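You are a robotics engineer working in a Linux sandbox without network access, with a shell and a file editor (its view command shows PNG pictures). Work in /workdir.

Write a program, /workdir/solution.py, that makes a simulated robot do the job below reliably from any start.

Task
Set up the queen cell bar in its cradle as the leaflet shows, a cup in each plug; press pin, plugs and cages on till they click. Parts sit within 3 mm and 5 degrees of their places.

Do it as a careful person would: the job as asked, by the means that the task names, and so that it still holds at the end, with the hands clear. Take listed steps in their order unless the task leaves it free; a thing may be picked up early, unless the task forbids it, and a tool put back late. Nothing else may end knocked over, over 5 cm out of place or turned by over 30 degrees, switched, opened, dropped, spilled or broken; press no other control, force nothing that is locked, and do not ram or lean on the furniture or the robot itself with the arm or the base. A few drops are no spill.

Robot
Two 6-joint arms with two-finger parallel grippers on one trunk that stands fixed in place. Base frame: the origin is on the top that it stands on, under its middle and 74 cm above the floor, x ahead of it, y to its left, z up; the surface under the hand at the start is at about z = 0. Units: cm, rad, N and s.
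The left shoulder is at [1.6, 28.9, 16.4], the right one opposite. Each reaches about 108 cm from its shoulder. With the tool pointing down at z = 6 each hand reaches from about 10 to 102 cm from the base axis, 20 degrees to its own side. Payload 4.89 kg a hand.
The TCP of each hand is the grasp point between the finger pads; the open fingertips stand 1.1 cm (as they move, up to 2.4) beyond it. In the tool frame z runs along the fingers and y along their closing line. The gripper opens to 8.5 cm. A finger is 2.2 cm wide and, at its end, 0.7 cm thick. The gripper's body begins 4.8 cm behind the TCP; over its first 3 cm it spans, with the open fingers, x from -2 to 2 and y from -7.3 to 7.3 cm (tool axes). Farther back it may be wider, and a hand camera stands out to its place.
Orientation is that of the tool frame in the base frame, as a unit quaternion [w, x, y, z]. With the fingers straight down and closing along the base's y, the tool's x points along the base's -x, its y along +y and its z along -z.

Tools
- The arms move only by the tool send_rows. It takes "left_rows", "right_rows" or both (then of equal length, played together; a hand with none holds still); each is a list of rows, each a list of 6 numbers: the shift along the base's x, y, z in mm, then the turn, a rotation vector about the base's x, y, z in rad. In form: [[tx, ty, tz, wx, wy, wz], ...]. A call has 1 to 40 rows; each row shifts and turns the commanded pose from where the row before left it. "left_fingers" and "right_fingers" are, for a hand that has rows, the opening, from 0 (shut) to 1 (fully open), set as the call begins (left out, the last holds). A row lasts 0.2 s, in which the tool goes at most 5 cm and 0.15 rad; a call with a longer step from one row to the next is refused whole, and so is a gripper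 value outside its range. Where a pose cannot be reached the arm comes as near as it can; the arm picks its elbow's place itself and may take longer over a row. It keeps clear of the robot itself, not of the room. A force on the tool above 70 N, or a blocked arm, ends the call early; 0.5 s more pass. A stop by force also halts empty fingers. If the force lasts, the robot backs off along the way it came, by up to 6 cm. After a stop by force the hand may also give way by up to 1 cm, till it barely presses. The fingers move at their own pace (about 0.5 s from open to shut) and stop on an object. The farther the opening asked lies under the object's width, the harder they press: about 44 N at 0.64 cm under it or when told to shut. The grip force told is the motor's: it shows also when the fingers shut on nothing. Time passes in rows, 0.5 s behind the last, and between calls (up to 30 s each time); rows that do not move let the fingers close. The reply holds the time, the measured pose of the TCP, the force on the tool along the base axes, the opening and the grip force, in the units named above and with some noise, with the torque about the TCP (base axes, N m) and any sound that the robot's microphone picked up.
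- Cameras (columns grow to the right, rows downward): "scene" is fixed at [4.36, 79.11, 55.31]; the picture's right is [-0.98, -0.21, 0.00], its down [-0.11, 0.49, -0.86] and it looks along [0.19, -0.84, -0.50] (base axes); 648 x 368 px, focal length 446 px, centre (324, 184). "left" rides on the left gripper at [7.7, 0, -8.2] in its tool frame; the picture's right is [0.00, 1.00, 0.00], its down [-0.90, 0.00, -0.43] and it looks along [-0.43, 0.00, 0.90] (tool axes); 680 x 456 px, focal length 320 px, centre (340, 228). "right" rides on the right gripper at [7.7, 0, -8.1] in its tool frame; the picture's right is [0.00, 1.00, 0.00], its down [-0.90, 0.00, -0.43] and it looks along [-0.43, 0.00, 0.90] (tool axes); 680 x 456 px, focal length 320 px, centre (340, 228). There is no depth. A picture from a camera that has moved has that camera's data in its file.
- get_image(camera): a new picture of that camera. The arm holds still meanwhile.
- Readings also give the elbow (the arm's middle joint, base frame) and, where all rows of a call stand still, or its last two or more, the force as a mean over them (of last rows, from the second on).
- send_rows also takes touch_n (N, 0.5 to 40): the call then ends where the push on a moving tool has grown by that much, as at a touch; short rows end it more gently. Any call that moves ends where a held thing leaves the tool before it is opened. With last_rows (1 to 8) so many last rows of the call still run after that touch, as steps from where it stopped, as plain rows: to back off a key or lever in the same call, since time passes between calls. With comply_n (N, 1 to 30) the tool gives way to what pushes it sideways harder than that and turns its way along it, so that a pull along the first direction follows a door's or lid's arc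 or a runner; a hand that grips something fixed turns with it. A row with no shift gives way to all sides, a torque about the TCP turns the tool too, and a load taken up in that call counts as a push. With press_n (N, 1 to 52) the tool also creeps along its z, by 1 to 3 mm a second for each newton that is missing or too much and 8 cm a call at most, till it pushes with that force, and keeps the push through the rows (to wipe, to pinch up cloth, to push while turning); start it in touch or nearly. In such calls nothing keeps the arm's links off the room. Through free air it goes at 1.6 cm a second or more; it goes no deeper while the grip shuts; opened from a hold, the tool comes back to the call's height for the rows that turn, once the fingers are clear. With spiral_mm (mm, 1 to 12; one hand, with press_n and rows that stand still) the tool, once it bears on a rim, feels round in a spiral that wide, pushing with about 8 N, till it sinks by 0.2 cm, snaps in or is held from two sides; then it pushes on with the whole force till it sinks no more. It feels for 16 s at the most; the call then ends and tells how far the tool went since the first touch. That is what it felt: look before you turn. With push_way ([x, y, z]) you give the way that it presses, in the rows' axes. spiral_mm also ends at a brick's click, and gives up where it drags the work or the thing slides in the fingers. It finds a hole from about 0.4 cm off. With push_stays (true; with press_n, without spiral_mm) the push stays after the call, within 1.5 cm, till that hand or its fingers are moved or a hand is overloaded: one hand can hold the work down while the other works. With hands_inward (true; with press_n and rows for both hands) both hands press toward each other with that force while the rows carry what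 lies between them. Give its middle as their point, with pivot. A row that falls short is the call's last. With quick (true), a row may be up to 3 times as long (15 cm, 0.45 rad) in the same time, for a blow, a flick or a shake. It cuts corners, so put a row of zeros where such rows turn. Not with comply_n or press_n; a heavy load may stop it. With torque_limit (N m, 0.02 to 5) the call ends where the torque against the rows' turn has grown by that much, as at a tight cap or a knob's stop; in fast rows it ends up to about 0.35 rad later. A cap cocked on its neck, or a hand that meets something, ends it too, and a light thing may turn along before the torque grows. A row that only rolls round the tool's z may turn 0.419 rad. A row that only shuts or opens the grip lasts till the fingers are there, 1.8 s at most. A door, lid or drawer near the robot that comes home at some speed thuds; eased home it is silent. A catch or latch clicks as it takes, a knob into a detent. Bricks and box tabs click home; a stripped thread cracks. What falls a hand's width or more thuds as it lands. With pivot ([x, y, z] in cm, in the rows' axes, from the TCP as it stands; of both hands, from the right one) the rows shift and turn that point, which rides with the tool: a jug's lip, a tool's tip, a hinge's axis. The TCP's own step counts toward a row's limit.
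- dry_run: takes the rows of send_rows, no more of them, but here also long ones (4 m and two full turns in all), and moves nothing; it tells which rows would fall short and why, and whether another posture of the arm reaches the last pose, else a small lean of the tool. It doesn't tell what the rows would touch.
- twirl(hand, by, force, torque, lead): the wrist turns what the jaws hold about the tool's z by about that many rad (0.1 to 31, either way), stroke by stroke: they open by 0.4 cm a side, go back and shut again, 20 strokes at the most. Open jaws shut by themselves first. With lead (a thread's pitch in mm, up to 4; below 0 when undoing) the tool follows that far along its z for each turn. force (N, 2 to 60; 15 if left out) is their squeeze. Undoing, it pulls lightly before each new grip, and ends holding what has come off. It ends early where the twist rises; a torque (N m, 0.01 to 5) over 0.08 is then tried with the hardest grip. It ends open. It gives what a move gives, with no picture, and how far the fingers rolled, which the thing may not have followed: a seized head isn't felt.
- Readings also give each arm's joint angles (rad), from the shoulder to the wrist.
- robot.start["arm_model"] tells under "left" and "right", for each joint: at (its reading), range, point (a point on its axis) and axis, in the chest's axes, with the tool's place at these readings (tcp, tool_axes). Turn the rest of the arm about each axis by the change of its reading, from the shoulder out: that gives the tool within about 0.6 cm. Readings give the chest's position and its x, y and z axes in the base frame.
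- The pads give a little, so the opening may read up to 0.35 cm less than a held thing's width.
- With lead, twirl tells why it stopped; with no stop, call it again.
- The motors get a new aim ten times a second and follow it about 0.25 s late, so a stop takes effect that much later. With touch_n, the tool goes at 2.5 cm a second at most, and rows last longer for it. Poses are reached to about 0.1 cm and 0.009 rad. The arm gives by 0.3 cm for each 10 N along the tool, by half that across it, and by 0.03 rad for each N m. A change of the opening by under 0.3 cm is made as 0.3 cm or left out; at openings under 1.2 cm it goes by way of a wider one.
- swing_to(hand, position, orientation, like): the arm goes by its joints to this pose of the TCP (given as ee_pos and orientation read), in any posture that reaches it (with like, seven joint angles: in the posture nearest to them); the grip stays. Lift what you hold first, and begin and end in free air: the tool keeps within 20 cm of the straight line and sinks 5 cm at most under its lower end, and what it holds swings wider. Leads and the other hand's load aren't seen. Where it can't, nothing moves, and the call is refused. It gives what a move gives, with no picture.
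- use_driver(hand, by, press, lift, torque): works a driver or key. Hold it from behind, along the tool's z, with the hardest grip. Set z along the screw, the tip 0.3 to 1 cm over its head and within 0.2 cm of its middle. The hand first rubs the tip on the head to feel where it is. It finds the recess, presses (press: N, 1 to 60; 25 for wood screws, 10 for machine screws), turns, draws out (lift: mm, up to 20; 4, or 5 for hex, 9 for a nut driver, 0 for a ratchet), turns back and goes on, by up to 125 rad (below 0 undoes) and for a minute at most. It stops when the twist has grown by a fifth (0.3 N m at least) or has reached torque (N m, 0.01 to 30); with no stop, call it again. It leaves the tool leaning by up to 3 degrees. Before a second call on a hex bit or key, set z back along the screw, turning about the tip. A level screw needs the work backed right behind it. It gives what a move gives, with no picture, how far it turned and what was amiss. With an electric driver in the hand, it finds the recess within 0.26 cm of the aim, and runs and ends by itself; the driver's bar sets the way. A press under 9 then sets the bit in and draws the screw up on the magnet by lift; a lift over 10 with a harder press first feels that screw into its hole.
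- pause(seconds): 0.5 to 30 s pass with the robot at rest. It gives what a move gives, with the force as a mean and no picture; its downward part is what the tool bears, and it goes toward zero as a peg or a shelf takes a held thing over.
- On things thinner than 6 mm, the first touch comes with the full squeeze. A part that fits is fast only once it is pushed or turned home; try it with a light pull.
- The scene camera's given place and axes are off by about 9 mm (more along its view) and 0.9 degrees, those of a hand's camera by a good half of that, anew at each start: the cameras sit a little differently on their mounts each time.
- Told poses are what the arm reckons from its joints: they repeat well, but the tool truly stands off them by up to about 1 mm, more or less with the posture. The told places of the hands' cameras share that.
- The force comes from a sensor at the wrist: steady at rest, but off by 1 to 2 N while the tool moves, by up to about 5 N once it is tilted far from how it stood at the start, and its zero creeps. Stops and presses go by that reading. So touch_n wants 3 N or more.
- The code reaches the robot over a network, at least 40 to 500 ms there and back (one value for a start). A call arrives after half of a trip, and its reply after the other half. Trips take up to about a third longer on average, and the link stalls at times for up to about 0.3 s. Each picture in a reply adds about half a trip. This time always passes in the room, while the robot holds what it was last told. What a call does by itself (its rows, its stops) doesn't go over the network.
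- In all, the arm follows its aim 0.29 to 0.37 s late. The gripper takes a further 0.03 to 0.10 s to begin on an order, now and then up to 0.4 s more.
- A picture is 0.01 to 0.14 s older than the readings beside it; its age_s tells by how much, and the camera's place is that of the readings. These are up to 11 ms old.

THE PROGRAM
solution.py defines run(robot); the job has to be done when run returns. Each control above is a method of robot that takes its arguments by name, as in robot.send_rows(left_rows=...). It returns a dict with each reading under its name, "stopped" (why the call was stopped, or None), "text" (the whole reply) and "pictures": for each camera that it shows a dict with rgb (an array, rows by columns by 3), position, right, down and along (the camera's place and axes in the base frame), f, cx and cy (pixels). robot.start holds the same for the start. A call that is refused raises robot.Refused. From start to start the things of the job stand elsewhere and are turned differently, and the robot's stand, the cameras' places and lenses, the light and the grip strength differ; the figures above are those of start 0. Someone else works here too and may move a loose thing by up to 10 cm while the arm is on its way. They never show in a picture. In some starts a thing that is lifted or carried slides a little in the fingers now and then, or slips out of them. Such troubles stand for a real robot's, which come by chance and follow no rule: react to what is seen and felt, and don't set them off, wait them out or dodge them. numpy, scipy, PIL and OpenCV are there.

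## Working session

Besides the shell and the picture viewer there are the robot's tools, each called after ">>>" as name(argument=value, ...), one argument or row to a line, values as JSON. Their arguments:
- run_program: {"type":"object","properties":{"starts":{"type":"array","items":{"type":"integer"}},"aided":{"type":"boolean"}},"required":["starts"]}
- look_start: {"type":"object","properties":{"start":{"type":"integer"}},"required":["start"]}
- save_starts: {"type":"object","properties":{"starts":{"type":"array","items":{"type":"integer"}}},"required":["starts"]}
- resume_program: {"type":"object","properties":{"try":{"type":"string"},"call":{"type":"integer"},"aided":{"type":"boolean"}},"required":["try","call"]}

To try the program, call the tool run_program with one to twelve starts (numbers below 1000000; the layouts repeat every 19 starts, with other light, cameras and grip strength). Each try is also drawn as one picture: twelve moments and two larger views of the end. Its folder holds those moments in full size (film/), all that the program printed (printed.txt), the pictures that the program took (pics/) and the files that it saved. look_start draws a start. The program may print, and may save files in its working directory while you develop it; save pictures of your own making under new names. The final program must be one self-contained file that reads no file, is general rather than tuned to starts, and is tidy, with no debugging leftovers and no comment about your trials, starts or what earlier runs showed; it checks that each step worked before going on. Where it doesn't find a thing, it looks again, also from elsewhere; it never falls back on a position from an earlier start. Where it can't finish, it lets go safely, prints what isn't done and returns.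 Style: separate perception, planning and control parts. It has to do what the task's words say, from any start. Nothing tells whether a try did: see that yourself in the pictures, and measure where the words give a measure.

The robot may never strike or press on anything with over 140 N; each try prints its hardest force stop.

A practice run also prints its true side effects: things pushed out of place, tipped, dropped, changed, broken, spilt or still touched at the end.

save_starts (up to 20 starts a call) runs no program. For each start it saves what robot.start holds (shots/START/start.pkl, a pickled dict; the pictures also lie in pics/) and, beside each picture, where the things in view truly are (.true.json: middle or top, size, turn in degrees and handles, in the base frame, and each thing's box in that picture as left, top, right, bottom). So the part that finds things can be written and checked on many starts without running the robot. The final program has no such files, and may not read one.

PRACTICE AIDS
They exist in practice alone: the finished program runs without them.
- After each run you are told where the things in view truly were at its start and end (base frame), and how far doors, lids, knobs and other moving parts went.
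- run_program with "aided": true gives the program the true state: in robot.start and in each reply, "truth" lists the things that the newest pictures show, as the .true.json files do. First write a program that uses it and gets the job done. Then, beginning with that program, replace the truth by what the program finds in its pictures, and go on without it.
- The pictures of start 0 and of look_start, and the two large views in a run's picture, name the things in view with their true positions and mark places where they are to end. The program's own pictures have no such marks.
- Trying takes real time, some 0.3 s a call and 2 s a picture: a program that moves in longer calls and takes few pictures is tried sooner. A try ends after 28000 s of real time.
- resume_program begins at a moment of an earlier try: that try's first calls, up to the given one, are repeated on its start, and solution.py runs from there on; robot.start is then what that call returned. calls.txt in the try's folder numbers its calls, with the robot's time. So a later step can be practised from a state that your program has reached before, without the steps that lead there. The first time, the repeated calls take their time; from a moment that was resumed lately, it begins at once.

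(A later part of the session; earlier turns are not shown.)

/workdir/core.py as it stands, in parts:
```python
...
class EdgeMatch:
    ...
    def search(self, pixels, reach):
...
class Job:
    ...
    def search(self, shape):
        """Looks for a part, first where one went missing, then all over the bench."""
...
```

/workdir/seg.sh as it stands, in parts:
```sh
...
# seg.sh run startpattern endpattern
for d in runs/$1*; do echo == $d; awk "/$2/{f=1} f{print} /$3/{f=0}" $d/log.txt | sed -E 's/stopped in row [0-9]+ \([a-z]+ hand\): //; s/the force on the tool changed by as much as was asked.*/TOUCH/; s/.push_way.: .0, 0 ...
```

```bash
cd /workdir; awk '/SETBACK 806/{f=1} f{print} /locate_seated/{f=0}' runs/018_start12/log.txt | sed -E 's/stopped in row [0-9]+ \([a-z]+ hand\): //; s/the force on the tool changed by as much as was asked.*/TOUCH/; s/.push_way.: .0, 0, -1.//; s/    send//' | cut -c1-190 | head -24; cat > t11.py <<'E'
import glob,re,numpy as np,collections
D=collections.defaultdict(list)
for d in sorted(glob.glob('runs/01[678]*')):
    cur=[]
    for l in open(d+'/log.txt'):
        if 'locate_held' in l: name=l.split()[2]; cur=[]
        elif 'send' in l: cur.append(l)
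        elif 'press_home' in l:
            sp=[x for x in cur if 'spiral' in x]; pl=[x for x in cur if 'press_n' in x and 'spiral' not in x]
            w=[np.array(re.search(r"touch': \[([^\]]*)",x).group(1).split(','),float) for x in sp if "touch': [" in x]
            D[name].append((len(sp),sum('sank' not in x for x in sp),len(pl),np.hypot(*w[0][:2]) if w else -1,w[0][2] if w else 0))
for k,v in D.items():
    v=np.array(v); s=v[v[:,3]>=0]; print(k,len(v),'spirals',v[:,0].sum(),'unfinished',v[:,1].sum(),'plain',v[:,2].sum(),'lateral',np.percentile(s[:,3],[50,90,100]).round(2) if len(s) else '','sink',np.percentile(s[:,4],[0,50,100]).round(2) if len(s) else '')
E
python t11.py; grep -h -B9 "press_on h=0.06 clicked=False" runs/018_start27/log.txt | cut -c1-170 | sed 's/.push_way.: .0, 0, -1.//'; python rv.py 018_start12 68 69
```

```text
SETBACK 806.3 #67 it lies otherwise than planned for
PLAN t=806.3 cage seat [ 32.5  -25.45   3.6 ] loose 1/1 9.6s right RELOC at [ 17.07 -50.98   1.5 ] st 0 m=2.85 g=-0.37 w=2.86 pick [-117.   60.] 1.50 o=4.2 place [90. 60.] 1.73 o=4.2
  locate_resting #68 cage off [-0. -0. -0.  0. -0.  0.] sup 0.75 shown 1.00 0.1s err [ 0.07  0.11 -0.  ] true [17.0, -51.1, 1.5] yaw -118.0 tilt 91 
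 822.0 right {'touch_n': 6} -> [14.96, -55.2, 2.67] F [-0.3, -1.4, -1.1] w 4.12 0.1 {} 
 827.5 right {'touch_n': 5} -> [15.34, -54.51, 2.26] F [-0.4, -1.2, -0.4] w 4.12 0.0 {} 
 828.8 right {'touch_n': 5} -> [15.36, -54.41, 2.25] F [-0.4, -0.9, -0.7] w 4.12 0.2 {} 
 830.4 right {'right_fingers': 0.25411764705882356} -> [15.34, -54.42, 2.25] F [-0.7, -0.8, -0.1] w 2.88 38.2 {} 
 832.3 right {} -> [15.28, -54.54, 8.15] F [-1.9, -4.7, -6.1] w 2.88 38.2 {'the right upper arm leant on something, up to 6 N': ''} 
 835.2 right {} -> [25.3, -63.63, 13.38] F [-0.2, 0.1, -0.9] w 2.88 38.1 {'the right upper arm leant on something, up to 6 N': ''} 
  locate_held #69 cage off [-0.1   0.01  0.05  0.   -0.26 -0.  ] sup 0.75 shown 1.00 0.4s err [-0.06 -0.1  -0.2 ] true [22.1, -11.8, 5.0] yaw -82.0 tilt 75 GUESS err [-0.06 -0.16  0.52] 
SETBACK 846.9 #69 it cannot be put there as it is held
  locate_held #70 cage off [-0.05  0.07  0.02 -0.   -0.    0.  ] sup 0.74 shown 1.00 0.4s err [ 0.08  0.15 -0.18] true [26.0, -0.1, 7.8] yaw -134.0 tilt 0 GUESS err [ 0.09  0.06 -0.18] 
 857.6 right {'touch_n': 3} -> [25.7, -0.23, 7.55] F [-0.1, 0.1, 0.5] w 2.88 37.9 {} TOUCH
 859.2 right {'right_fingers': 0.4894117647058824} -> [25.69, -0.23, 7.54] F [-0.2, 0.1, -0.1] w 4.16 0.0 {} 
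PLAN t=861.0 cage seat [ 32.5  -25.45   3.6 ] loose 1/1 0.3s right seat at [25.91 -0.01  3.61] st 1 m=4.16 g=0.28 w=2.86 pick [45.  0.] 1.95 o=4.2 place [60.  0.] 1.92 o=4.2
  locate_resting #72 cage off [ 0. -0. -0.  0. -0.  0.] sup 0.72 shown 1.00 0.1s err [-0.09  0.04  0.01] true [26.0, 0.0, 3.6] yaw -133.0 tilt 0 
 867.9 right {'touch_n': 6} -> [26.0, 0.08, 7.48] F [-0.1, 0.4, 0.0] w 4.16 0.0 {} 
 873.7 right {'touch_n': 5} -> [25.91, 0.05, 6.51] F [0.1, 0.1, 0.0] w 4.16 0.0 {} 
 876.0 right {'right_fingers': 0.25411764705882356} -> [25.91, 0.05, 6.51] F [0.0, 0.0, 0.2] w 2.93 38.3 {} 
  locate_held #73 cage off [-0.12  0.    0.19 -0.   -0.   -0.  ] sup 0.66 shown 1.00 0.4s err [ 0.06  0.09 -0.21] true [32.5, -25.4, 12.8] yaw -118.0 tilt 0 GUESS err [ 0.   -0.02 -0.02] 
 885.2 right {'touch_n': 4} -> [32.47, -25.48, 11.29] F [-0.2, 0.0, 0.2] w 2.93 37.9 {} 
 891.6 right {'touch_n': 4} -> [32.49, -25.39, 10.24] F [0.4, 0.3, 0.9] w 2.93 38.0 {} TOUCH
 893.9 right {'press_n': 25.0, } -> [32.59, -25.41, 10.09] F [-4.8, 1.4, 22.9] w 2.93 38.3 {'heard': 'snap'} 
  press_home cage h=-0.02 clicked=True lateral [0.09 0.03]
bar 21 spirals 3.0 unfinished 1.0 plain 5.0 lateral [0.1  0.11 0.11] sink [-0.39 -0.38 -0.13]
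pin 20 spirals 20.0 unfinished 4.0 plain 3.0 lateral [0.16 0.31 0.33] sink [-0.82 -0.36 -0.13]
plug 68 spirals 68.0 unfinished 0.0 plain 0.0 lateral [0.04 0.15 0.23] sink [-0.95 -0.57 -0.54]
cup 68 spirals 22.0 unfinished 7.0 plain 3.0 lateral [0.21 0.4  0.46] sink [-0.63 -0.14  0.06]
cage 69 spirals 18.0 unfinished 8.0 plain 58.0 lateral [0.2  0.42 0.43] sink [-1.36 -0.16 -0.03]
    send 463.2 right {'right_fingers': 0.2917647058823529} -> [32.68, -9.7, 8.41] F [0.5, -0.1, 1.1] w 2.48 0.1 {} 
  locate_seated #44 cup off [-0.01 -0.01  0.18  0.   -0.01 -0.  ] sup 0.41 shown 1.00 0.0s err [-0.06  0.02  0.13] true [32.6, -9.6, 6.2] yaw 89.0 tilt 3 
    send 469.1 right {'right_fingers': 1.0} -> [33.87, -9.05, 14.55] F [-0.5, 0.3, 0.4] w 8.53 0.0 {} 
  locate_seated #45 cup off [-0.02 -0.01  0.36  0.   -0.01 -0.  ] sup 0.42 shown 1.00 0.0s err [-0.06  0.01  0.31] true [32.6, -9.6, 6.2] yaw 89.0 tilt 3 
  locate_seated #46 cup off [-0.02 -0.01  0.37  0.   -0.01  0.  ] sup 0.42 shown 1.00 0.0s err [-0.06  0.    0.32] true [32.6, -9.6, 6.2] yaw 89.0 tilt 3 
    send 474.6 right {'right_fingers': 0.0} -> [33.51, -9.24, 14.59] F [0.4, 0.2, 0.3] w 0.0 29.4 {} 
    send 479.3 right {'touch_n': 4} -> [32.57, -9.54, 10.7] F [0.2, 0.3, 0.8] w 0.0 29.8 {} 
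    send 482.0 right {'touch_n': 4} -> [32.55, -9.5, 9.41] F [0.2, -0.2, 1.6] w 0.0 30.0 {} stopped in row 10 (right hand): the force on the tool changed by as much as wa
    send 484.3 right {'press_n': 6, } -> [32.55, -9.49, 9.39] F [-0.9, -0.6, 5.7] w 0.0 26.2 {} 
  press_on h=0.06 clicked=False
```

View /workdir/v/m.jpg

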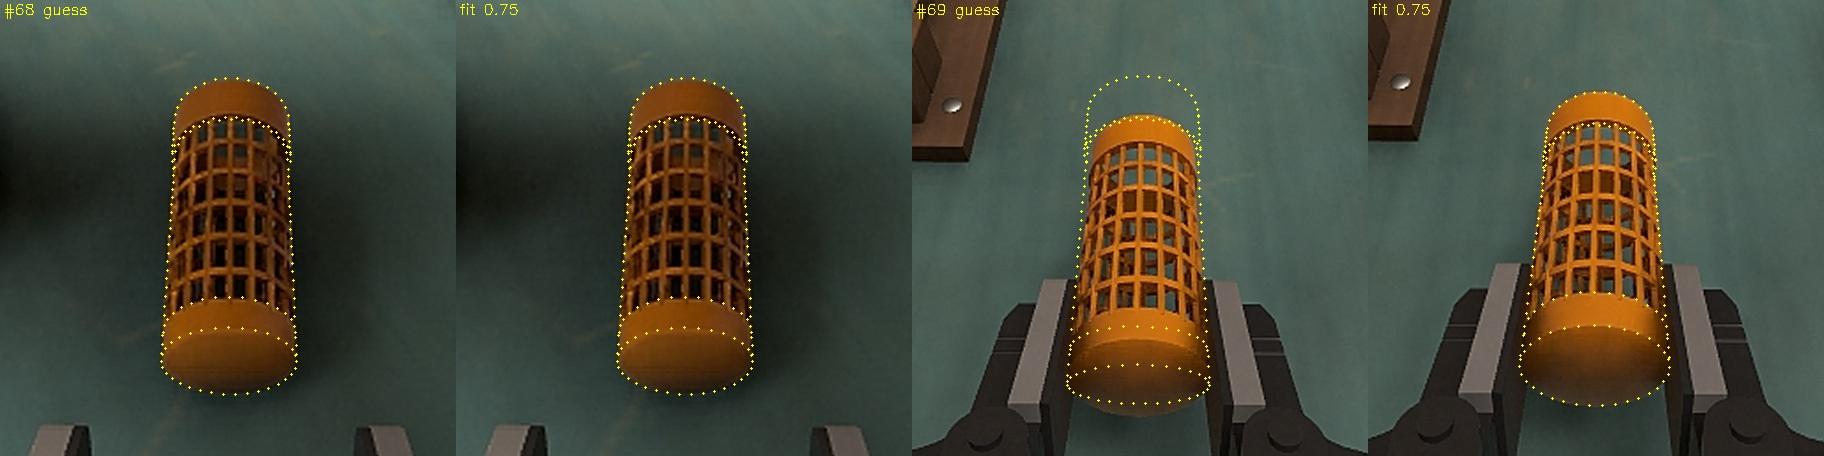

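```bash
cd /workdir && ls && wc -l src/*.py && cat src/a_head.py
```

```text
__pycache__
build.py
cal0.npy
core.py
core0.py
dev.py
devlib.py
ed.py
exp_close.py
exp_survey.py
fit_cradle.py
fit_cradle2.py
fit_dims.py
fit_fing.py
fit_parts.py
lib0.py
lib1.py
mont.py
pics
rec.py
runs
rv.py
seg.sh
shots
sm.py
solution.py
src
start0
t1.py
t10.py
t11.py
t2.py
t3.py
t4.py
t5.py
t6.py
t7.py
t7b.py
t8.py
t9.py
v
  336 src/a_head.py
  193 src/b_view.py
  240 src/c_find.py
  169 src/c_world.py
   87 src/d_kin.py
  130 src/e_plan.py
  248 src/f_grasp.py
  170 src/g_ctrl.py
  353 src/h_job.py
 1926 total
"""Sets up the queen cell bar: bar into the cradle, then pin, plugs, cups and cages.

Lengths are in cm, angles in rad, forces in N.  The file has five parts:
shapes (what the things and the hand look like), perception (pictures to
poses), planning (grasps and paths that touch nothing), control (the arms)
and the job itself.
"""
import contextlib
import functools
import itertools
from dataclasses import dataclass

import cv2
import numpy as np
from scipy.spatial import cKDTree
from scipy.spatial.transform import Rotation

# =============================================================================
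# Shapes
# =============================================================================

UP = np.array([0.0, 0.0, 1.0])
TOOL_DOWN = np.diag([-1.0, 1.0, -1.0])
UPRIGHT, LYING, INVERTED = 1, 0, -1


def turn(vector):
    return Rotation.from_rotvec(vector).as_matrix()


def unit(vector):
    return vector / (np.linalg.norm(vector, axis=-1, keepdims=True) + 1e-12)


def wrap(angle):
    return (angle + np.pi) % (2 * np.pi) - np.pi


def heading(yaw):
    return np.array([np.cos(yaw), np.sin(yaw), 0.0])


def tool_axes(yaw, tilt=0.0, roll=0.0):
    """Tool orientation; a positive tilt raises the camera's side of the hand."""
    return Rotation.from_euler("ZYX", [yaw, tilt, roll]).as_matrix() @ TOOL_DOWN


def tool_angles(axes):
    return Rotation.from_matrix(axes @ TOOL_DOWN).as_euler("ZYX")


@dataclass(eq=False)
class Pose:
    p: np.ndarray
    R: np.ndarray

    def __matmul__(self, other):
        return Pose(self.p + self.R @ other.p, self.R @ other.R)

    def inverse(self):
        return Pose(-self.R.T @ self.p, self.R.T)

    def apply(self, points):
        return points @ self.R.T + self.p

    def shifted(self, shift):
        return Pose(self.p + shift, self.R)

    def is_near(self, other, distance, angle):
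        return np.linalg.norm(self.p - other.p) < distance and np.sum(self.R * other.R) > 1 + 2 * np.cos(angle)

    @property
    def axis(self):
        return self.R[:, 2]

    @property
    def yaw(self):
        return np.arctan2(self.R[1, 0], self.R[0, 0])


def level_pose(x, y, z, yaw=0.0):
    return Pose(np.array([x, y, z], float), turn(UP * yaw))


def axis_pose(foot, axis):
    """Pose of a round part from the middle of its foot and its axis."""
    z = unit(np.asarray(axis, float))
    y = unit(np.cross(UP, z)) if abs(z[2]) < 0.999 else unit(np.cross(z, [1.0, 0.0, 0.0]))
    return Pose(np.asarray(foot, float), np.column_stack([np.cross(y, z), y, z]))


def stacked(poses):
    return np.array([pose.p for pose in poses]), np.array([pose.R for pose in poses])


def circle(x, radius, z, count):
    """Points and tangents of a level circle."""
    a = (np.arange(count) + 0.5) * 2 * np.pi / count
    c, s = np.cos(a), np.sin(a)
    return np.column_stack([x + radius * c, radius * s, np.full(count, z)]), np.column_stack([-s, c, 0 * c])


def segment(a, b, pitch):
    """Points and tangents of a straight edge, without its ends."""
    a, b = np.array(a, float), np.array(b, float)
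    count = int(np.linalg.norm(b - a) / pitch) + 1
    t = 0.05 + 0.9 * (np.arange(count)[:, None] + 0.5) / count
    return a + t * (b - a), np.tile(unit(b - a), (count, 1))


def corners(box):
    return np.array(list(itertools.product(*zip(*box))), float)


class Shape:
    """A union of boxes (two corners) and upright cylinders (x, radius, from z, to z), with round edges (x, radius, z)."""

    def __init__(self, name, boxes=(), cylinders=(), rings=(), pitch=0.25):
        self.name, self.boxes, self.cylinders, self.pitch = name, boxes, cylinders, pitch
        self.solids = [corners(box) for box in boxes]
        self.solids += [np.vstack([circle(x, r, z, 24)[0] for z in ends]) for x, r, *ends in cylinders]
        self.rims = [segment(a, b, pitch) for box in boxes
                     for a, b in itertools.combinations(corners(box), 2) if np.sum(a != b) == 1]
        self.rims += [circle(x, r, z, max(12, int(2 * np.pi * r / pitch))) for x, r, z in rings]
        self.cloud = self.surface_points()

    def surface_points(self, pitch=0.35):
        def steps(a, b):
            return np.linspace(a, b, int((b - a) / pitch) + 2)

        points = []
        for lo, hi in self.boxes:
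            grid = np.stack(np.meshgrid(*map(steps, lo, hi)), axis=-1).reshape(-1, 3)
            points.append(grid[((grid == hi) | (grid == lo)).any(1)])
        for x, r, *ends in self.cylinders:
            rings = [(r, z) for z in steps(*ends)] + [(q, z) for q in steps(0, r)[:-1] for z in ends]
            points += [circle(x, q, z, int(2 * np.pi * q / pitch) + 2)[0] for q, z in rings]
        return np.vstack(points)

    def hides(self, points, eye):
        """Which points, in the shape's frame, the shape hides from the eye."""
        rays = eye - points
        rays[np.abs(rays) < 1e-9] = 1e-9
        hidden = np.zeros(len(points), bool)
        for lo, hi in self.boxes:
            a, b = (np.add(lo, 0.01) - points) / rays, (np.subtract(hi, 0.01) - points) / rays
            hidden |= np.minimum(a, b).max(1).clip(0) < np.maximum(a, b).min(1)
        square = (rays[:, :2] ** 2).sum(1)
        for x, r, bottom, top in self.cylinders:
            offset = points[:, :2] - (x, 0)
            middle = -(offset * rays[:, :2]).sum(1) / square
            half = np.sqrt((middle ** 2 - ((offset ** 2).sum(1) - (r - 0.01) ** 2) / square).clip(0))
            a, b = (bottom - 0.001 - points[:, 2]) / rays[:, 2], (top - 0.002 - points[:, 2]) / rays[:, 2]
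            enter, leave = np.maximum(np.minimum(a, b), middle - half), np.minimum(np.maximum(a, b), middle + half)
            hidden |= enter.clip(0.002) < leave
        return hidden

    def edges(self, eye):
        """Points and tangents of the edges and outlines that the eye can see."""
        lines = list(self.rims)
        for x, r, bottom, top in self.cylinders:
            bearing = np.arctan2(eye[1], eye[0] - x)
            spread = np.arccos(min(1, r / (np.hypot(eye[0] - x, eye[1]) + 1e-9)))
            for side in (bearing - spread, bearing + spread):
                foot = r * heading(side) + (x, 0, 0)
                lines.append(segment(foot + bottom * UP, foot + top * UP, self.pitch))
        points, tangents = (np.vstack(column) for column in zip(*lines))
        seen = ~self.hides(points, eye)
        return points[seen], tangents[seen]


class RoundPart(Shape):
    """A small part, round about z, which runs from its foot to its top.

    profile: radius and z of its corners.  mouth: the same for its opening.
    band: from which z to which the fingers take it.  floor: the lowest z for
    a fingertip while it goes home.  home: its foot's height over the bar's
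    underside when seated.  hover: how far over that it is clear of all.
    squeeze: how far under its width the fingers are set.  press: the force
    that seats it.  stances: how it can rest on the table, the usual way first.
    short: how far over home the fingers leave it, to be pressed on from above.
    """

    def __init__(self, name, colour, profile, mouth, band, floor, home, hover, squeeze, press, clicks, stances, short=0.0):
        self.radius, self.length = max(r for r, _ in profile), profile[-1][1]
        cylinders = [(0, min(a[0], b[0]), a[1], b[1]) for a, b in zip(profile, profile[1:]) if b[1] > a[1]]
        super().__init__(name, cylinders=cylinders, rings=[(0, *ring) for ring in profile + mouth],
                         pitch=0.18 * self.radius)
        self.colour, self.band, self.floor, self.home, self.hover = colour, band, floor, home, hover
        self.squeeze, self.press, self.clicks, self.stances, self.short = squeeze, press, clicks, stances, short
        self.width = 2 * max(r for r, z in profile if z == band[1])
        self.middle = UP * self.length / 2
        self.spheres = np.array([(0, 0, z, 1.15 * self.radius) for z in np.linspace(
            0.6 * self.radius, self.length - 0.6 * self.radius, round(self.length / self.radius))])

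    def resting(self, stance, x, y, yaw=0.0, level=0.0):
        """Its pose on a level surface, given its middle and, if it lies, the way to its top."""
        axis = heading(yaw) if stance == LYING else stance * UP
        height = self.radius if stance == LYING else self.length / 2
        return axis_pose(np.array([x, y, level + height]) - axis * self.length / 2, axis)


class Bar(Shape):
    """The cell bar: x along it, z up from its underside."""

    RINGS = (-9.5, -3.5, 3.5, 9.5)

    def __init__(self):
        super().__init__("bar", boxes=[((-14.5, -1.25, 0), (14.5, 1.25, 1.0))],
                         cylinders=[(x, 1.25, 1.0, 1.8) for x in self.RINGS],
                         rings=[(x, *ring) for x in self.RINGS for ring in ((1.25, 1.0), (1.25, 1.8), (0.82, 1.8))]
                         + [(0, 0.3, 1.0)], pitch=0.4)
        self.colour, self.width, self.squeeze, self.press, self.clicks = "cream", 2.5, 0.7, 12, False
        self.floor, self.home, self.hover, self.stances, self.short = 0.15, 0.0, 3.0, (UPRIGHT,), 0.0
        self.middle = 0.9 * UP
        self.spheres = np.array([(x, y, 0.9, 1.0) for x in np.linspace(-13.7, 13.7, 24) for y in (-0.4, 0.4)])

    @staticmethod
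    def resting(stance, x, y, yaw=0.0):
        return level_pose(x, y, 0, yaw)


class Leaflet:
    """The standing leaflet: x along its lower edge, y toward its reader."""

    def __init__(self):
        profile = np.array([(9.65, 0), (-3.9, 26.5), (-9.65, 0)])
        self.solids = [np.array([(x, y, z) for x in (-21, 21) for y, z in profile])]
        shares = np.linspace(0, 1, 40)[:, None]
        slopes = np.vstack([foot + shares * (profile[1] - foot) for foot in profile[::2]])
        ends = np.vstack([np.linspace(a, b, 20) for a, b in zip(slopes[:40], slopes[40:])])
        self.cloud = np.array([(x, *point) for x in np.linspace(-21, 21, 56) for point in slopes]
                              + [(x, *point) for x in (-21, 21) for point in ends])


def cradle_boxes():
    boxes = [((-16.96, -3.78, 0.25), (16.96, 3.78, 1.0)), ((-14.54, -0.99, 1.0), (14.54, 0.99, 2.6))]
    for end in (1, -1):
        spans = [((14.54, -2.16), (15.95, 2.16)), ((12.62, 1.3), (14.54, 2.16)), ((12.62, -2.16), (14.54, -1.3))]
        for (x0, y0), (x1, y1) in spans:
            boxes.append(((min(end * x0, end * x1), y0, 1.0), (max(end * x0, end * x1), y1, 3.43)))
    return boxes


LEAFLET = Leaflet()
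CRADLE = Shape("cradle", boxes=cradle_boxes(), pitch=0.6)
RAIL_TOP = 2.6
BAR = Bar()
PIN = RoundPart("pin", "blue", [(0.18, 0), (0.29, 0.12), (0.29, 0.8), (0.79, 0.8), (0.79, 1.9), (0.68, 2.0)], [],
                band=(0.8, 1.9), floor=0.45, home=0.2, hover=3.0, squeeze=1.58, press=12, clicks=True,
                stances=(LYING, INVERTED), short=0.45)
PLUG = RoundPart("plug", "cream", [(0.8, 0), (0.8, 0.7), (1.05, 0.7), (1.05, 1.55), (0.8, 1.55), (0.8, 2.2)],
                 [(0.5, 2.2)], band=(0.7, 1.55), floor=0.9, home=1.1, hover=3.0, squeeze=0.8, press=25, clicks=True,
                 stances=(UPRIGHT, LYING, INVERTED))
CUP = RoundPart("cup", "brown", [(0.36, 0), (0.47, 0.12), (0.47, 0.62), (0.59, 0.62), (0.59, 1.7)], [(0.43, 1.7)],
                band=(0.62, 1.7), floor=0.8, home=2.7, hover=3.0, squeeze=0.25, press=6, clicks=False,
                stances=(UPRIGHT, LYING, INVERTED))
CAGE = RoundPart("cage", "orange", [(1.5, 0), (1.5, 1.38), (1.43, 1.38), (1.43, 6.5), (1.43, 7.22)], [(1.3, 0)],
                 band=(1.38, 7.22), floor=3.6, home=1.0, hover=5.5, squeeze=0.7, press=25, clicks=True,
                 stances=(LYING, UPRIGHT, INVERTED))


@dataclass(eq=False)
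class Thing:
    shape: Shape
    pose: Pose
    detail: float = 0.0  # pixels per cm in the picture that the pose is from

    @property
    def stance(self):
        return round(self.pose.axis[2])

    @property
    def is_usual(self):
        return self.stance == self.shape.stances[0]

    @property
    def middle(self):
        return self.pose.apply(self.shape.middle)

    @property
    def cloud(self):
        return self.pose.apply(self.shape.cloud)

    @property
    def spheres(self):
        return np.column_stack([self.pose.apply(self.shape.spheres[:, :3]), self.shape.spheres[:, 3]])

    def overlaps(self, other):
        a, b = self.spheres[:, None], other.spheres
        return (np.linalg.norm(a[..., :3] - b[:, :3], axis=2) < 0.65 * (a[..., 3] + b[:, 3])).any()


def fingertip(opening):
    """How far the fingertips stand beyond the TCP; the fingers swing on parallel links."""
    return np.sqrt(5.7 ** 2 - (0.5 * opening - 0.65) ** 2) - 3.32


PAD_HALF_WIDTH = 1.1
FULL_OPENING = 8.5
CAMERA_MOUNT = Pose(np.array([7.7, 0.0, -8.1]), Rotation.from_euler("zyx", [np.pi / 2, -0.445, 0]).as_matrix())


def hand_spheres(opening):
    """Rows of x, y, z, radius in the tool frame: (the two pads, the rest of the hand)."""
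    tip, gap = fingertip(opening), opening / 2
    pads, rest = [], []
    for side in (1, -1):
        pads += [(x, side * (gap + y), tip, 0.0) for x in (-1.1, 0, 1.1) for y in (0, 0.72)]
        pads += [(x, side * (gap + 0.36), tip - z, 0.37) for x in (-0.75, 0, 0.75) for z in (0.37, 1, 1.7, 2.5, 3.3)]
        pads += [(x, side * (gap + y), tip - z, 0.55) for x in (-0.3, 0.3) for y, z in ((0.7, 1.5), (0.9, 2.4), (1, 3.3))]
        joint, knuckle = np.array([gap + 1.5, tip - 4.8]), np.array([5.8, -7.4])
        for y, z in np.linspace(joint, knuckle, 4):
            rest += [(x, side * y, z, 1.5) for x in (-0.5, 0.5)]
        rest += [(0, side * 2.6, -6.9, 2.2), (0, side * 4.2, -9.2, 2.2)]
    rest += [(0, 0, -6.9, 2.2), (0, 0, -10.6, 4.0), (0, 0, -13.0, 4.2)]
    rest += [(8.4, 0, -9.6, 2.3), (5.3, 0, -11.3, 1.6), (-4.0, 0, -9.4, 1.9), (-4.0, 0, -11.6, 1.9)]
    return np.array(pads), np.array(rest)


def finger_solids(opening):
    """Corners, in the tool frame, of convex solids that cover the fingers and their links."""
    tip, gap = fingertip(opening), opening / 2
    solids = []
    for side in ((1, 1, 1), (1, -1, 1)):
        pad = corners(((-1.15, gap, tip - 3.8), (1.15, gap + 0.75, tip)))
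        back = corners(((-0.9, gap + 0.3, tip - 5.6), (0.9, gap + 2.0, tip - 2.6)))
        joint = corners(((-1.0, gap + 0.6, tip - 5.8), (1.0, gap + 2.3, tip - 4.1)))
        knuckle = corners(((-1.0, 4.8, -8.2), (1.0, 7.0, -6.6)))
        link = corners(((-2.0, 0.6, -8.2), (2.0, 2.4, -7.0)))
        solids += [np.vstack(parts) * side for parts in ((pad,), (pad[::2], back, pad[1::2] * (0.7, 1, 1) + (0, 0.3, -0.6)),
                                                         (joint, knuckle), (joint, link))]
    return solids


BALL = unit(np.array([v for v in itertools.product((-1, 0, 1), repeat=3) if any(v)], float)) * 1.1
```

```bash
cd /workdir && cat src/g_ctrl.py src/h_job.py
```

```text
# =============================================================================
# Control
# =============================================================================

class Setback(Exception):
    """A step did not go as planned; the job looks again and tries anew."""


class Unfinished(Exception):
    """The job cannot be carried further."""


class Arm:
    """One arm with its hand and camera.  Both arms share the latest readings."""

    STILL = [0.0] * 6

    def __init__(self, robot, name, readings):
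        self.robot, self.name, self.readings = robot, name, readings
        self.model = Kinematics(robot.start["arm_model"][name], robot.start["chest position"])
        self.rest_pose = self.model.pose_at(1.0, -0.3, 1.1)
        self.camera = Camera()
        self.clicked = False

    @property
    def pose(self):
        w, x, y, z = self.readings[f"{self.name}_orientation"]
        return Pose(self.camera.lift + self.readings[f"{self.name}_ee_pos"], Rotation.from_quat([x, y, z, w]).as_matrix())

    @property
    def opening(self):
        return float(np.clip(self.readings[f"{self.name}_opening"], 0, FULL_OPENING))

    @property
    def spheres(self):
        return self.model.spheres(self.pose, self.opening)

    @property
    def is_resting(self):
        return np.linalg.norm(self.pose.p - self.rest_pose.p) < 2

    def send(self, rows, opening=None, **options):
        options[f"{self.name}_rows"] = np.array(rows, float).tolist()
        if opening is not None:
            options[f"{self.name}_fingers"] = float(np.clip(opening / FULL_OPENING, 0, 1))
        try:
            reply = self.robot.send_rows(**options)
        except self.robot.Refused as refusal:
            raise Setback(f"a move was refused ({refusal})") from refusal
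        self.readings.update(reply)
        self.clicked |= any(sound in str(reply.get("heard")) for sound in ("snap", "click"))
        return reply

    @staticmethod
    def rows_through(steps):
        p, R = poses_along(steps)
        turns = Rotation.from_matrix(R[1:] @ R[:-1].transpose(0, 2, 1)).as_rotvec()
        return np.hstack([10 * np.diff(p, axis=0), turns])

    def accepts(self, route):
        """Asks the robot whether it can follow a route that starts where the hand is."""
        for coarseness in (1, 1.5, 2.5, 4, 8):
            legs = [divided(a, b, 6 * coarseness, 0.25 * coarseness)[1:] for a, b in zip(route, route[1:])]
            rows = self.rows_through(np.vstack([route[0], *legs]))
            if len(rows) <= 40:
                break
        try:
            return "fall short" not in self.robot.dry_run(**{f"{self.name}_rows": rows.tolist()})["text"]
        except self.robot.Refused:
            return False

    def go(self, corner, yaw_now, pace, **options):
        """Moves straight to a corner of a route and comes to rest; tells whether it got there.

        pace is in cm a row.  yaw_now tells in which winding of the route's yaw the hand stands.
        """
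        here = coordinates(self.pose)
        here[3] = yaw_now + wrap(here[3] - yaw_now)
        rows = [*self.rows_through(divided(here, corner, pace, 0.13)), self.STILL]
        for first in range(0, len(rows), 40):
            if self.send(rows[first:first + 40], **options)["stopped"]:
                return False
        return np.linalg.norm(self.pose.p - corner[:3]) < 0.6

    def follow(self, route):
        for a, b in zip(route, route[1:]):
            if np.abs(b - a).max() > 1e-6 and not self.go(b, a[3], 4.0):
                raise Setback(f"the {self.name} arm was held up on its way")

    def move(self, pose, pace=2.0, **options):
        """A short straight move; tells whether it got there."""
        corner = coordinates(pose)
        return self.go(corner, corner[3], pace, **options)

    def settle_at(self, pose):
        """Corrects what the servos leave over."""
        for _ in range(3):
            if self.pose.is_near(pose, 0.05, 0.007) or not self.move(pose):
                break

    def set_fingers(self, opening):
        if abs(opening - self.opening) > 0.05:
            self.send([self.STILL] * 3, opening)

    def holds(self, width, squeeze):
        return width - min(0.45, 0.6 * squeeze) < self.opening < width + 0.3

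    def close_on(self, grasp, width, squeeze):
        """Feels its way from the stand-off to a grasp pose and shuts the fingers."""
        near = stand_off(grasp, 1.0)
        self.move(near, 0.5, touch_n=6)
        if self.pose.is_near(near, 0.3, 0.05):
            self.settle_at(near)
            if self.move(grasp, 0.25, touch_n=5) and not self.pose.is_near(grasp, 0.06, 0.02):
                self.move(grasp, 0.25, touch_n=5)
        if not self.pose.is_near(grasp, 0.35, 0.05):
            raise Setback("the fingers met something on their way in")
        self.set_fingers(width - squeeze)
        if not self.holds(width, squeeze):
            raise Setback(f"the fingers shut to {self.opening:.2f} cm on what should be {width:.2f} cm wide")

    def press_home(self, home, shape):
        """Lowers what it holds into its seat and presses; returns how far over the home pose the hand ends."""
        def height():
            return self.pose.p[2] - home.p[2]

        self.clicked, width = False, self.opening
        entry = home.shifted(1.15 * UP)
        if height() > 1.2:
            if not self.move(entry, 0.5, touch_n=4) and height() > 1.9:
                return height()
            if height() < 1.3:
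                self.settle_at(entry)
        self.move(home.shifted((shape.short - 0.2) * UP), 0.15, touch_n=4)
        for share, spiral in ((1.0, 3), (1.0, 0), (1.3, 5), (1.3, 0)):
            is_in = self.clicked if shape.clicks and not shape.short else height() < shape.short + 0.1
            if is_in or self.opening < width - 0.25:
                break
            press, touch = {"press_n": share * shape.press, "push_way": [0, 0, -1]}, self.pose
            if spiral and height() > 0.35:
                self.send([self.STILL] * 3, spiral_mm=spiral, **press)
                if not self.clicked and touch.p[2] - self.pose.p[2] < 0.2:
                    self.move(touch)
            elif not spiral and height() < 1.0:
                self.send([self.STILL] * 7, **press)
        return height()

    def press_on(self, home, forces):
        """Presses on a thing with the shut fingertips till it clicks; returns how far over the home pose they end."""
        self.clicked = False
        self.move(home.shifted(1.5 * UP), 1.0, touch_n=4)
        self.move(home.shifted(-0.3 * UP), 0.2, touch_n=4)
        for force in forces:
            if not self.clicked and self.pose.p[2] - home.p[2] < 0.75:
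                self.send([self.STILL] * 7, press_n=force, push_way=[0, 0, -1])
        height = self.pose.p[2] - home.p[2]
        self.move(home.shifted(Planner.STAND_OFF * UP))
        return height

    def back_off(self, opening):
        """Lets go and draws the hand back."""
        self.set_fingers(opening)
        self.move(stand_off(self.pose, Planner.STAND_OFF))

    def view(self, other):
        links = np.concatenate(list(self.model.solve(*stacked([self.pose]))[2].values()), axis=1)[0]
        picture = self.robot.get_image(camera=self.name)["pictures"][self.name]
        return View(picture, self.camera, self.pose, self.opening, np.vstack([links, other.spheres]))


# =============================================================================
# The job
# =============================================================================

class Job:
    """Looks over the bench, then fills the seats in the leaflet's order, checking each step."""

    STEPS = (BAR, PIN, PLUG, CUP, CAGE)
    TRIES_PER_SEAT = 12
    SURVEY_HEIGHT = 41.0
    # Views of the cradle for a right hand: yaw, tilt, distance, and the point aimed at along the cradle.
    CALIBRATION = ((0, 0.445, 22, 0), (0, 0, 15, 9), (-1.4, 0, 17, -8), (1.5, 0.9, 19, 8),
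                   (2.6, 0.3, 20, -3), (-0.6, 0.6, 14, -10), (1.2, -0.2, 18, 0))

    def __init__(self, robot):
        readings = dict(robot.start)
        self.arms = {name: Arm(robot, name, readings) for name in ("left", "right")}
        self.arm = self.arms["left"]  # the arm that is out; the other one rests
        self.bench = self.planner = None
        self.held = None  # shape and grip of what the hand carries
        self.last_seen = []  # places near which a thing went missing
        grid = np.array(offsets(x=np.arange(8, 80, 2.0), y=np.arange(-70, 70, 2.0)))[:, :2]
        self.keep_out = np.column_stack([grid, np.where(grid[:, 0] > 50, Bench.TALL_CLUTTER, 5)])

    # ---- moving about

    def other(self, arm):
        return next(other for other in self.arms.values() if other is not arm)

    def clearance(self, arm):
        return Clearance(arm.model, self.other(arm).spheres, self.bench.obstacles() if self.bench else self.keep_out)

    def drive(self, arm, goal):
        load = None
        if self.held and arm is self.arm:
            shape, grip = self.held
            load = Thing(shape, grip.tool.inverse()).spheres
        for route in itertools.islice(Router(self.clearance(arm), arm.opening, load).routes(arm.pose, goal), 8):
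            if arm.accepts(route):
                return arm.follow(route)
        raise Setback(f"the {arm.name} arm has no free way")

    def park(self, arm):
        if not arm.is_resting:
            self.drive(arm, arm.rest_pose)

    def travel(self, name, goal, opening=None):
        """Brings one hand to a pose, with the other arm parked."""
        self.park(self.other(self.arms[name]))
        self.arm = self.arms[name]
        if opening is not None and opening < self.arm.opening:
            self.arm.set_fingers(opening)
        self.drive(self.arm, goal)
        if opening is not None:
            self.arm.set_fingers(opening)

    # ---- looking

    def view(self):
        return self.arm.view(self.other(self.arm))

    def look(self):
        view = self.view()
        self.bench.take_in(view)
        return view

    def views_from(self, name, poses):
        """Pictures from those of the poses that the hand can safely take."""
        views = []
        for pose in poses:
            self.park(self.other(self.arms[name]))
            room, body = self.clearance(self.arms[name]).along([pose], FULL_OPENING)
            if room > 0.5 and body > 0:
                with contextlib.suppress(Setback):
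                    self.travel(name, pose, FULL_OPENING)
                    views.append(self.view())
        return views

    def look_at(self, point, distance, tilts, yaws=np.arange(12) * np.pi / 6):
        """A picture of a place by whichever hand gets there well; None if neither does."""
        options = self.planner.viewpoints(point, distance, [(yaw, tilt) for tilt in tilts for yaw in yaws], FULL_OPENING)
        for _, name, pose in sorted(options, key=lambda row: -row[0] - 0.4 * (row[1] == self.arm.name))[:4]:
            with contextlib.suppress(Setback):
                self.travel(name, pose, FULL_OPENING)
                return self.look()
        return None

    def overview(self, shift):
        views = []
        for name, stations in (("left", (32, 4)), ("right", (-42, -15))):
            poses = [Pose((x, y + shift, self.SURVEY_HEIGHT) - tool_axes(0, tilt) @ CAMERA_MOUNT.p, tool_axes(0, tilt))
                     for y in stations for x, tilt in ((28, 0.445), (38, 0))]
            views += self.views_from(name, poses)
        return views

    def calibrate_hand(self, name, cradle):
        side, views = self.arms[name].model.mirror[1], []
        for swing in (0, 0.5, -0.5):
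            views += self.views_from(name, [
                viewpoint(cradle.apply(np.array([side * along, 0, 2])), distance, side * yaw + swing, tilt)
                for yaw, tilt, distance, along in self.CALIBRATION])
            if len(views) >= 5:
                pose, support = calibrate(views, cradle)
                if support > 0.5:
                    return pose, views
        raise Setback(f"the {name} camera could not be matched to the cradle")

    def survey(self):
        """Finds the cradle, calibrates both cameras on it, and maps the bench."""
        for arm in self.arms.values():
            arm.move(arm.pose.shifted(max(0, 36 - arm.pose.p[2]) * UP), 4.0)
        wide, cradle = [], None
        for shift in (0, 9, -9):
            wide += self.overview(shift)
            if wide and (cradle := find_cradle(wide)):
                break
        else:
            raise Setback("the cradle was not found")
        if leaflet := find_leaflet(wide):
            self.keep_out[:, 2] = 5
            self.keep_out = np.vstack([self.keep_out, leaflet.cloud, leaflet.cloud - (2, 0, 0)])
        poses, close = zip(*(self.calibrate_hand(name, cradle) for name in ("right", "left")))
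        cradle = level_pose(*(poses[0].p + poses[1].p) / 2, poses[0].yaw + wrap(poses[1].yaw - poses[0].yaw) / 2)
        for pose, views in zip(poses, close):
            views[0].camera.lift = views[0].camera.lift + cradle.p - pose.p
        self.bench = Bench(cradle, find_leaflet(wide))
        self.planner = Planner({name: arm.model for name, arm in self.arms.items()},
                               {name: arm.model.spheres(arm.rest_pose, FULL_OPENING) for name, arm in self.arms.items()},
                               self.bench)
        if bar := find_bar(wide):
            self.bench.note(bar)
        for view in wide + close[0] + close[1]:
            self.bench.take_in(view)

    def search(self, shape):
        """Looks for a part, first where one went missing, then all over the bench."""
        spots = [(point, 24, (tilt, 0.445)) for point in self.last_seen[::-1] for tilt in (0.445, 0.9, 0.0)]
        grid = [np.array([x, y, 0.0]) for x, ys in ((16, range(-50, 51, 25)), (46, range(50, -51, -25))) for y in ys]
        spots += [(point, distance, (tilt, 0.445)) for distance, tilt in ((30, 0.445), (22, 0.0), (22, 0.9)) for point in grid]
        self.last_seen, views = [], []
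        for point, distance, tilts in spots:
            if view := self.look_at(point * (1, 1, 0), distance + 8 * (shape is BAR), tilts):
                views.append(view)
                if shape is BAR and (bar := find_bar(views[-3:])):
                    self.bench.note(bar)
            if self.bench.loose_ones(shape):
                return
        raise Unfinished(f"no loose {shape.name} can be found")

    # ---- handling

    def confirm(self, old):
        """Looks at a thing from the stand-off and returns it as it lies now."""
        view = self.look()
        near = [thing for thing in self.bench.loose_ones(old.shape) if thing.overlaps(old)]
        if not near or (sighting := locate_resting(view, near[0], view.blocked)).support < (0.4 if near[0].is_usual else 0.55):
            self.bench.loose = [thing for thing in self.bench.loose if thing not in near]
            self.last_seen.append(old.middle)
            raise Setback("it is not where it was seen")
        near[0].pose, near[0].detail = sighting.thing.pose, sighting.thing.detail
        return near[0]

    def take(self, transfer):
        shape, grip, planned = transfer.thing.shape, transfer.grip, transfer.thing.pose
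        grasp = transfer.pick.pose @ grip.tool
        with self.shunning(grasp):
            self.travel(transfer.arm, stand_off(grasp, Planner.STAND_OFF), transfer.pick.opening)
        thing = self.confirm(transfer.thing)
        pose = thing.pose @ planned.inverse() @ transfer.pick.pose
        stop = self.planner.best_stop(self.planner.clearance_at(transfer.arm, thing), shape, [pose], grip)
        if not pose.is_near(transfer.pick.pose, 1.5, 0.25) or not stop or stop.merit < transfer.pick.merit - 1:
            raise Setback("it lies otherwise than planned for")
        grasp = pose @ grip.tool
        self.arm.set_fingers(stop.opening)
        self.arm.move(stand_off(grasp, 4.0))
        try:
            with self.shunning(grasp):
                self.arm.close_on(grasp, grip.width, shape.squeeze)
        except Setback:
            self.arm.back_off(stop.opening)
            self.look()
            raise
        self.bench.loose.remove(thing)
        self.held = shape, Grip(pose.inverse() @ self.arm.pose, grip.width)

    @contextlib.contextmanager
    def shunning(self, tool):
        """If the step fails, later plans keep away from this tool pose."""
        try:
            yield
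        except Setback:
            self.planner.shunned.append(tool)
            raise

    def check_grip(self):
        """Sees how the thing sits in the fingers now."""
        shape, grip = self.held
        if not self.arm.holds(grip.width, shape.squeeze):
            raise Setback("it left the fingers")
        sighting = locate_held(self.view(), Thing(shape, self.arm.pose @ grip.tool.inverse()))
        if sighting.support > 0.35 and np.linalg.norm(sighting.offset * (1, 0, 0.7, 0, 2, 0)) > 0.22:
            grip = Grip(sighting.thing.pose.inverse() @ self.arm.pose, grip.width)
            self.held = shape, grip
        return grip

    def hover_over(self, stop, height, clearance):
        """Carries the held thing over a stop and sets it straight there; returns the stop as it is now to be."""
        shape, grip = self.held
        for _ in range(3):
            tool = stop.pose @ grip.tool
            with self.shunning(tool):
                self.travel(self.arm.name, tool.shifted(height * UP))
            grip = self.check_grip()
            stop = (self.planner.best_stop(clearance, shape, [stop.pose], grip)
                    or self.planner.best_stop(clearance, shape, Planner.spun(shape, stop.pose), grip))
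            if not stop:
                break
            hover = (stop.pose @ grip.tool).shifted(height * UP)
            if self.arm.pose.is_near(hover, 0.8, 0.12):
                self.arm.move(hover)
                return stop
        raise Setback("it cannot be put there as it is held")

    def set_down(self, stop):
        stop = self.hover_over(stop, 4.0, self.planner.clearance(self.arm.name))
        shape, grip = self.held
        self.arm.move((stop.pose @ grip.tool).shifted(0.8 * UP), 1.0)
        self.arm.move((stop.pose @ grip.tool).shifted(-0.4 * UP), 0.15, touch_n=3)
        self.arm.back_off(stop.opening)
        self.held = None
        self.bench.loose.append(Thing(shape, stop.pose))
        self.look()

    def insert(self, stop, seat):
        """Puts the held thing into its seat and lets go; returns whether it clicked."""
        shape = self.held[0]
        clearance = self.planner.clearance(self.arm.name, seat=Thing(shape, seat))
        for _ in range(3):
            stop = self.hover_over(stop, shape.hover, clearance)
            home = (stop.pose @ self.held[1].tool).shifted(-shape.short * UP)
            height = self.arm.press_home(home, shape)
            if not self.arm.holds(self.held[1].width, shape.squeeze):
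                raise Setback("it left the fingers")
            if self.arm.clicked or height < 0.55:
                self.arm.back_off(stop.opening)
                self.held = None
                return self.arm.clicked
            self.arm.move(self.arm.pose.shifted((shape.hover - height) * UP), 1.0)
        self.planner.shunned.append(home)
        raise Setback("it did not find its seat")

    def press_on(self, shape, seat):
        """Presses a part that stands in its seat the rest of the way; returns whether it is home."""
        for name, home in self.planner.pressing_poses(Thing(shape, seat), self.arm.name):
            with contextlib.suppress(Setback):
                self.travel(name, home.shifted(Planner.STAND_OFF * UP), 0.0)
                height = self.arm.press_on(home, (25, 34, 42) if shape.clicks else (shape.press,))
                return self.arm.clicked or height < 0.12
        return False

    def inspect(self, shape, seat):
        """Sees a thing in its seat, with a second and third look if the first leaves doubt."""
        sightings = []
        for tilts in ([] if shape is BAR else [None]) + [(1.05, 0.9, -0.1), (-0.15, 0.0, 0.445)]:
            across = self.bench.cradle.yaw + np.array([-1.57, -1.2, -1.95, 1.2, 1.57, 1.95])
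            view = self.look_at(seat.p + UP, 22 if shape is BAR else 17, tilts, across) if tilts else self.view()
            if view:
                sightings.append(locate_seated(view, Thing(shape, seat), view.blocked))
                if sightings[-1].support > 0.45 and (sightings[-1].is_home or shape.clicks):
                    return sightings[-1]
        return max((sighting for sighting in sightings if sighting.support > 0.4), key=lambda s: s.support, default=None)

    def fill(self, shape, seat):
        """One try at a seat, or one move that prepares it."""
        if not self.bench.loose_ones(shape):
            self.search(shape)
        transfer = self.planner.next_transfer(shape, seat, self.arm.name)
        if not transfer:
            self.last_seen += [thing.middle for thing in self.bench.loose_ones(shape)]
            self.bench.loose = [thing for thing in self.bench.loose if thing.shape is not shape]
            raise Setback("no hand has room to take it")
        self.take(transfer)
        if not self.arm.move(self.arm.pose.shifted(Planner.STAND_OFF * UP)):
            raise Setback("lifting it was cut short")
        if not transfer.to_seat:
            return self.set_down(transfer.place)
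        clicked = self.insert(transfer.place, seat)
        sighting = self.inspect(shape, seat)
        if not sighting:
            self.last_seen.append(seat.p)
            raise Setback("it is not seen in its seat")
        is_home = clicked if shape.clicks else sighting.is_home
        if not is_home and (shape is BAR or not self.press_on(shape, seat)):
            self.bench.loose.append(sighting.thing)
            raise Setback("it is not home yet")
        self.bench.seated.append(Thing(shape, seat))

    def free_hand(self):
        """After a setback: sets down what the hand still holds, or notes where it was lost."""
        if not self.held:
            return
        shape, grip = self.held
        if self.arm.holds(grip.width, shape.squeeze) and (stop := self.planner.way_to_table(self.arm.name, shape, grip)):
            with contextlib.suppress(Setback):
                return self.set_down(stop)
        self.held = None
        self.last_seen.append(self.arm.pose.p)
        if self.arm.opening > grip.width - min(0.45, 0.6 * shape.squeeze):
            self.arm.move(self.arm.pose.shifted((1.0 - self.arm.pose.p[2]) * UP), 0.5, touch_n=4)
            self.arm.back_off(self.arm.opening + 1.0)
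        elif self.arm.pose.p[2] < 14:
            self.arm.move(self.arm.pose.shifted(3 * UP))

    def assemble(self):
        for shape in self.STEPS:
            for seat in self.bench.open_seats(shape):
                self.planner.shunned.clear()
                for _ in range(self.TRIES_PER_SEAT):
                    try:
                        self.fill(shape, seat)
                    except Setback as setback:
                        print(f"The {shape.name}: {setback}.")
                        self.free_hand()
                    if self.bench.is_taken(shape, seat):
                        break
                else:
                    raise Unfinished(f"a {shape.name} could not be seated")

    def clear_hands(self):
        for arm in (self.arm, self.other(self.arm)):
            try:
                self.park(arm)
            except Setback:
                arm.move(arm.pose.shifted(8 * UP), 0.5, touch_n=6)

    def left_undone(self):
        counts = {shape: len(self.bench.open_seats(shape)) if self.bench else len(Bench.places(shape))
                  for shape in self.STEPS}
        return [f"{count} x {shape.name}" for shape, count in counts.items() if count]


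def run(robot):
    job = Job(robot)
    try:
        job.survey()
        job.assemble()
    except (Setback, Unfinished) as reason:
        print(f"Stopping: {reason}.")
    job.clear_hands()
    undone = job.left_undone()
    print("Not seated: " + ", ".join(undone) + "." if undone else "The cell bar is set up.")
```

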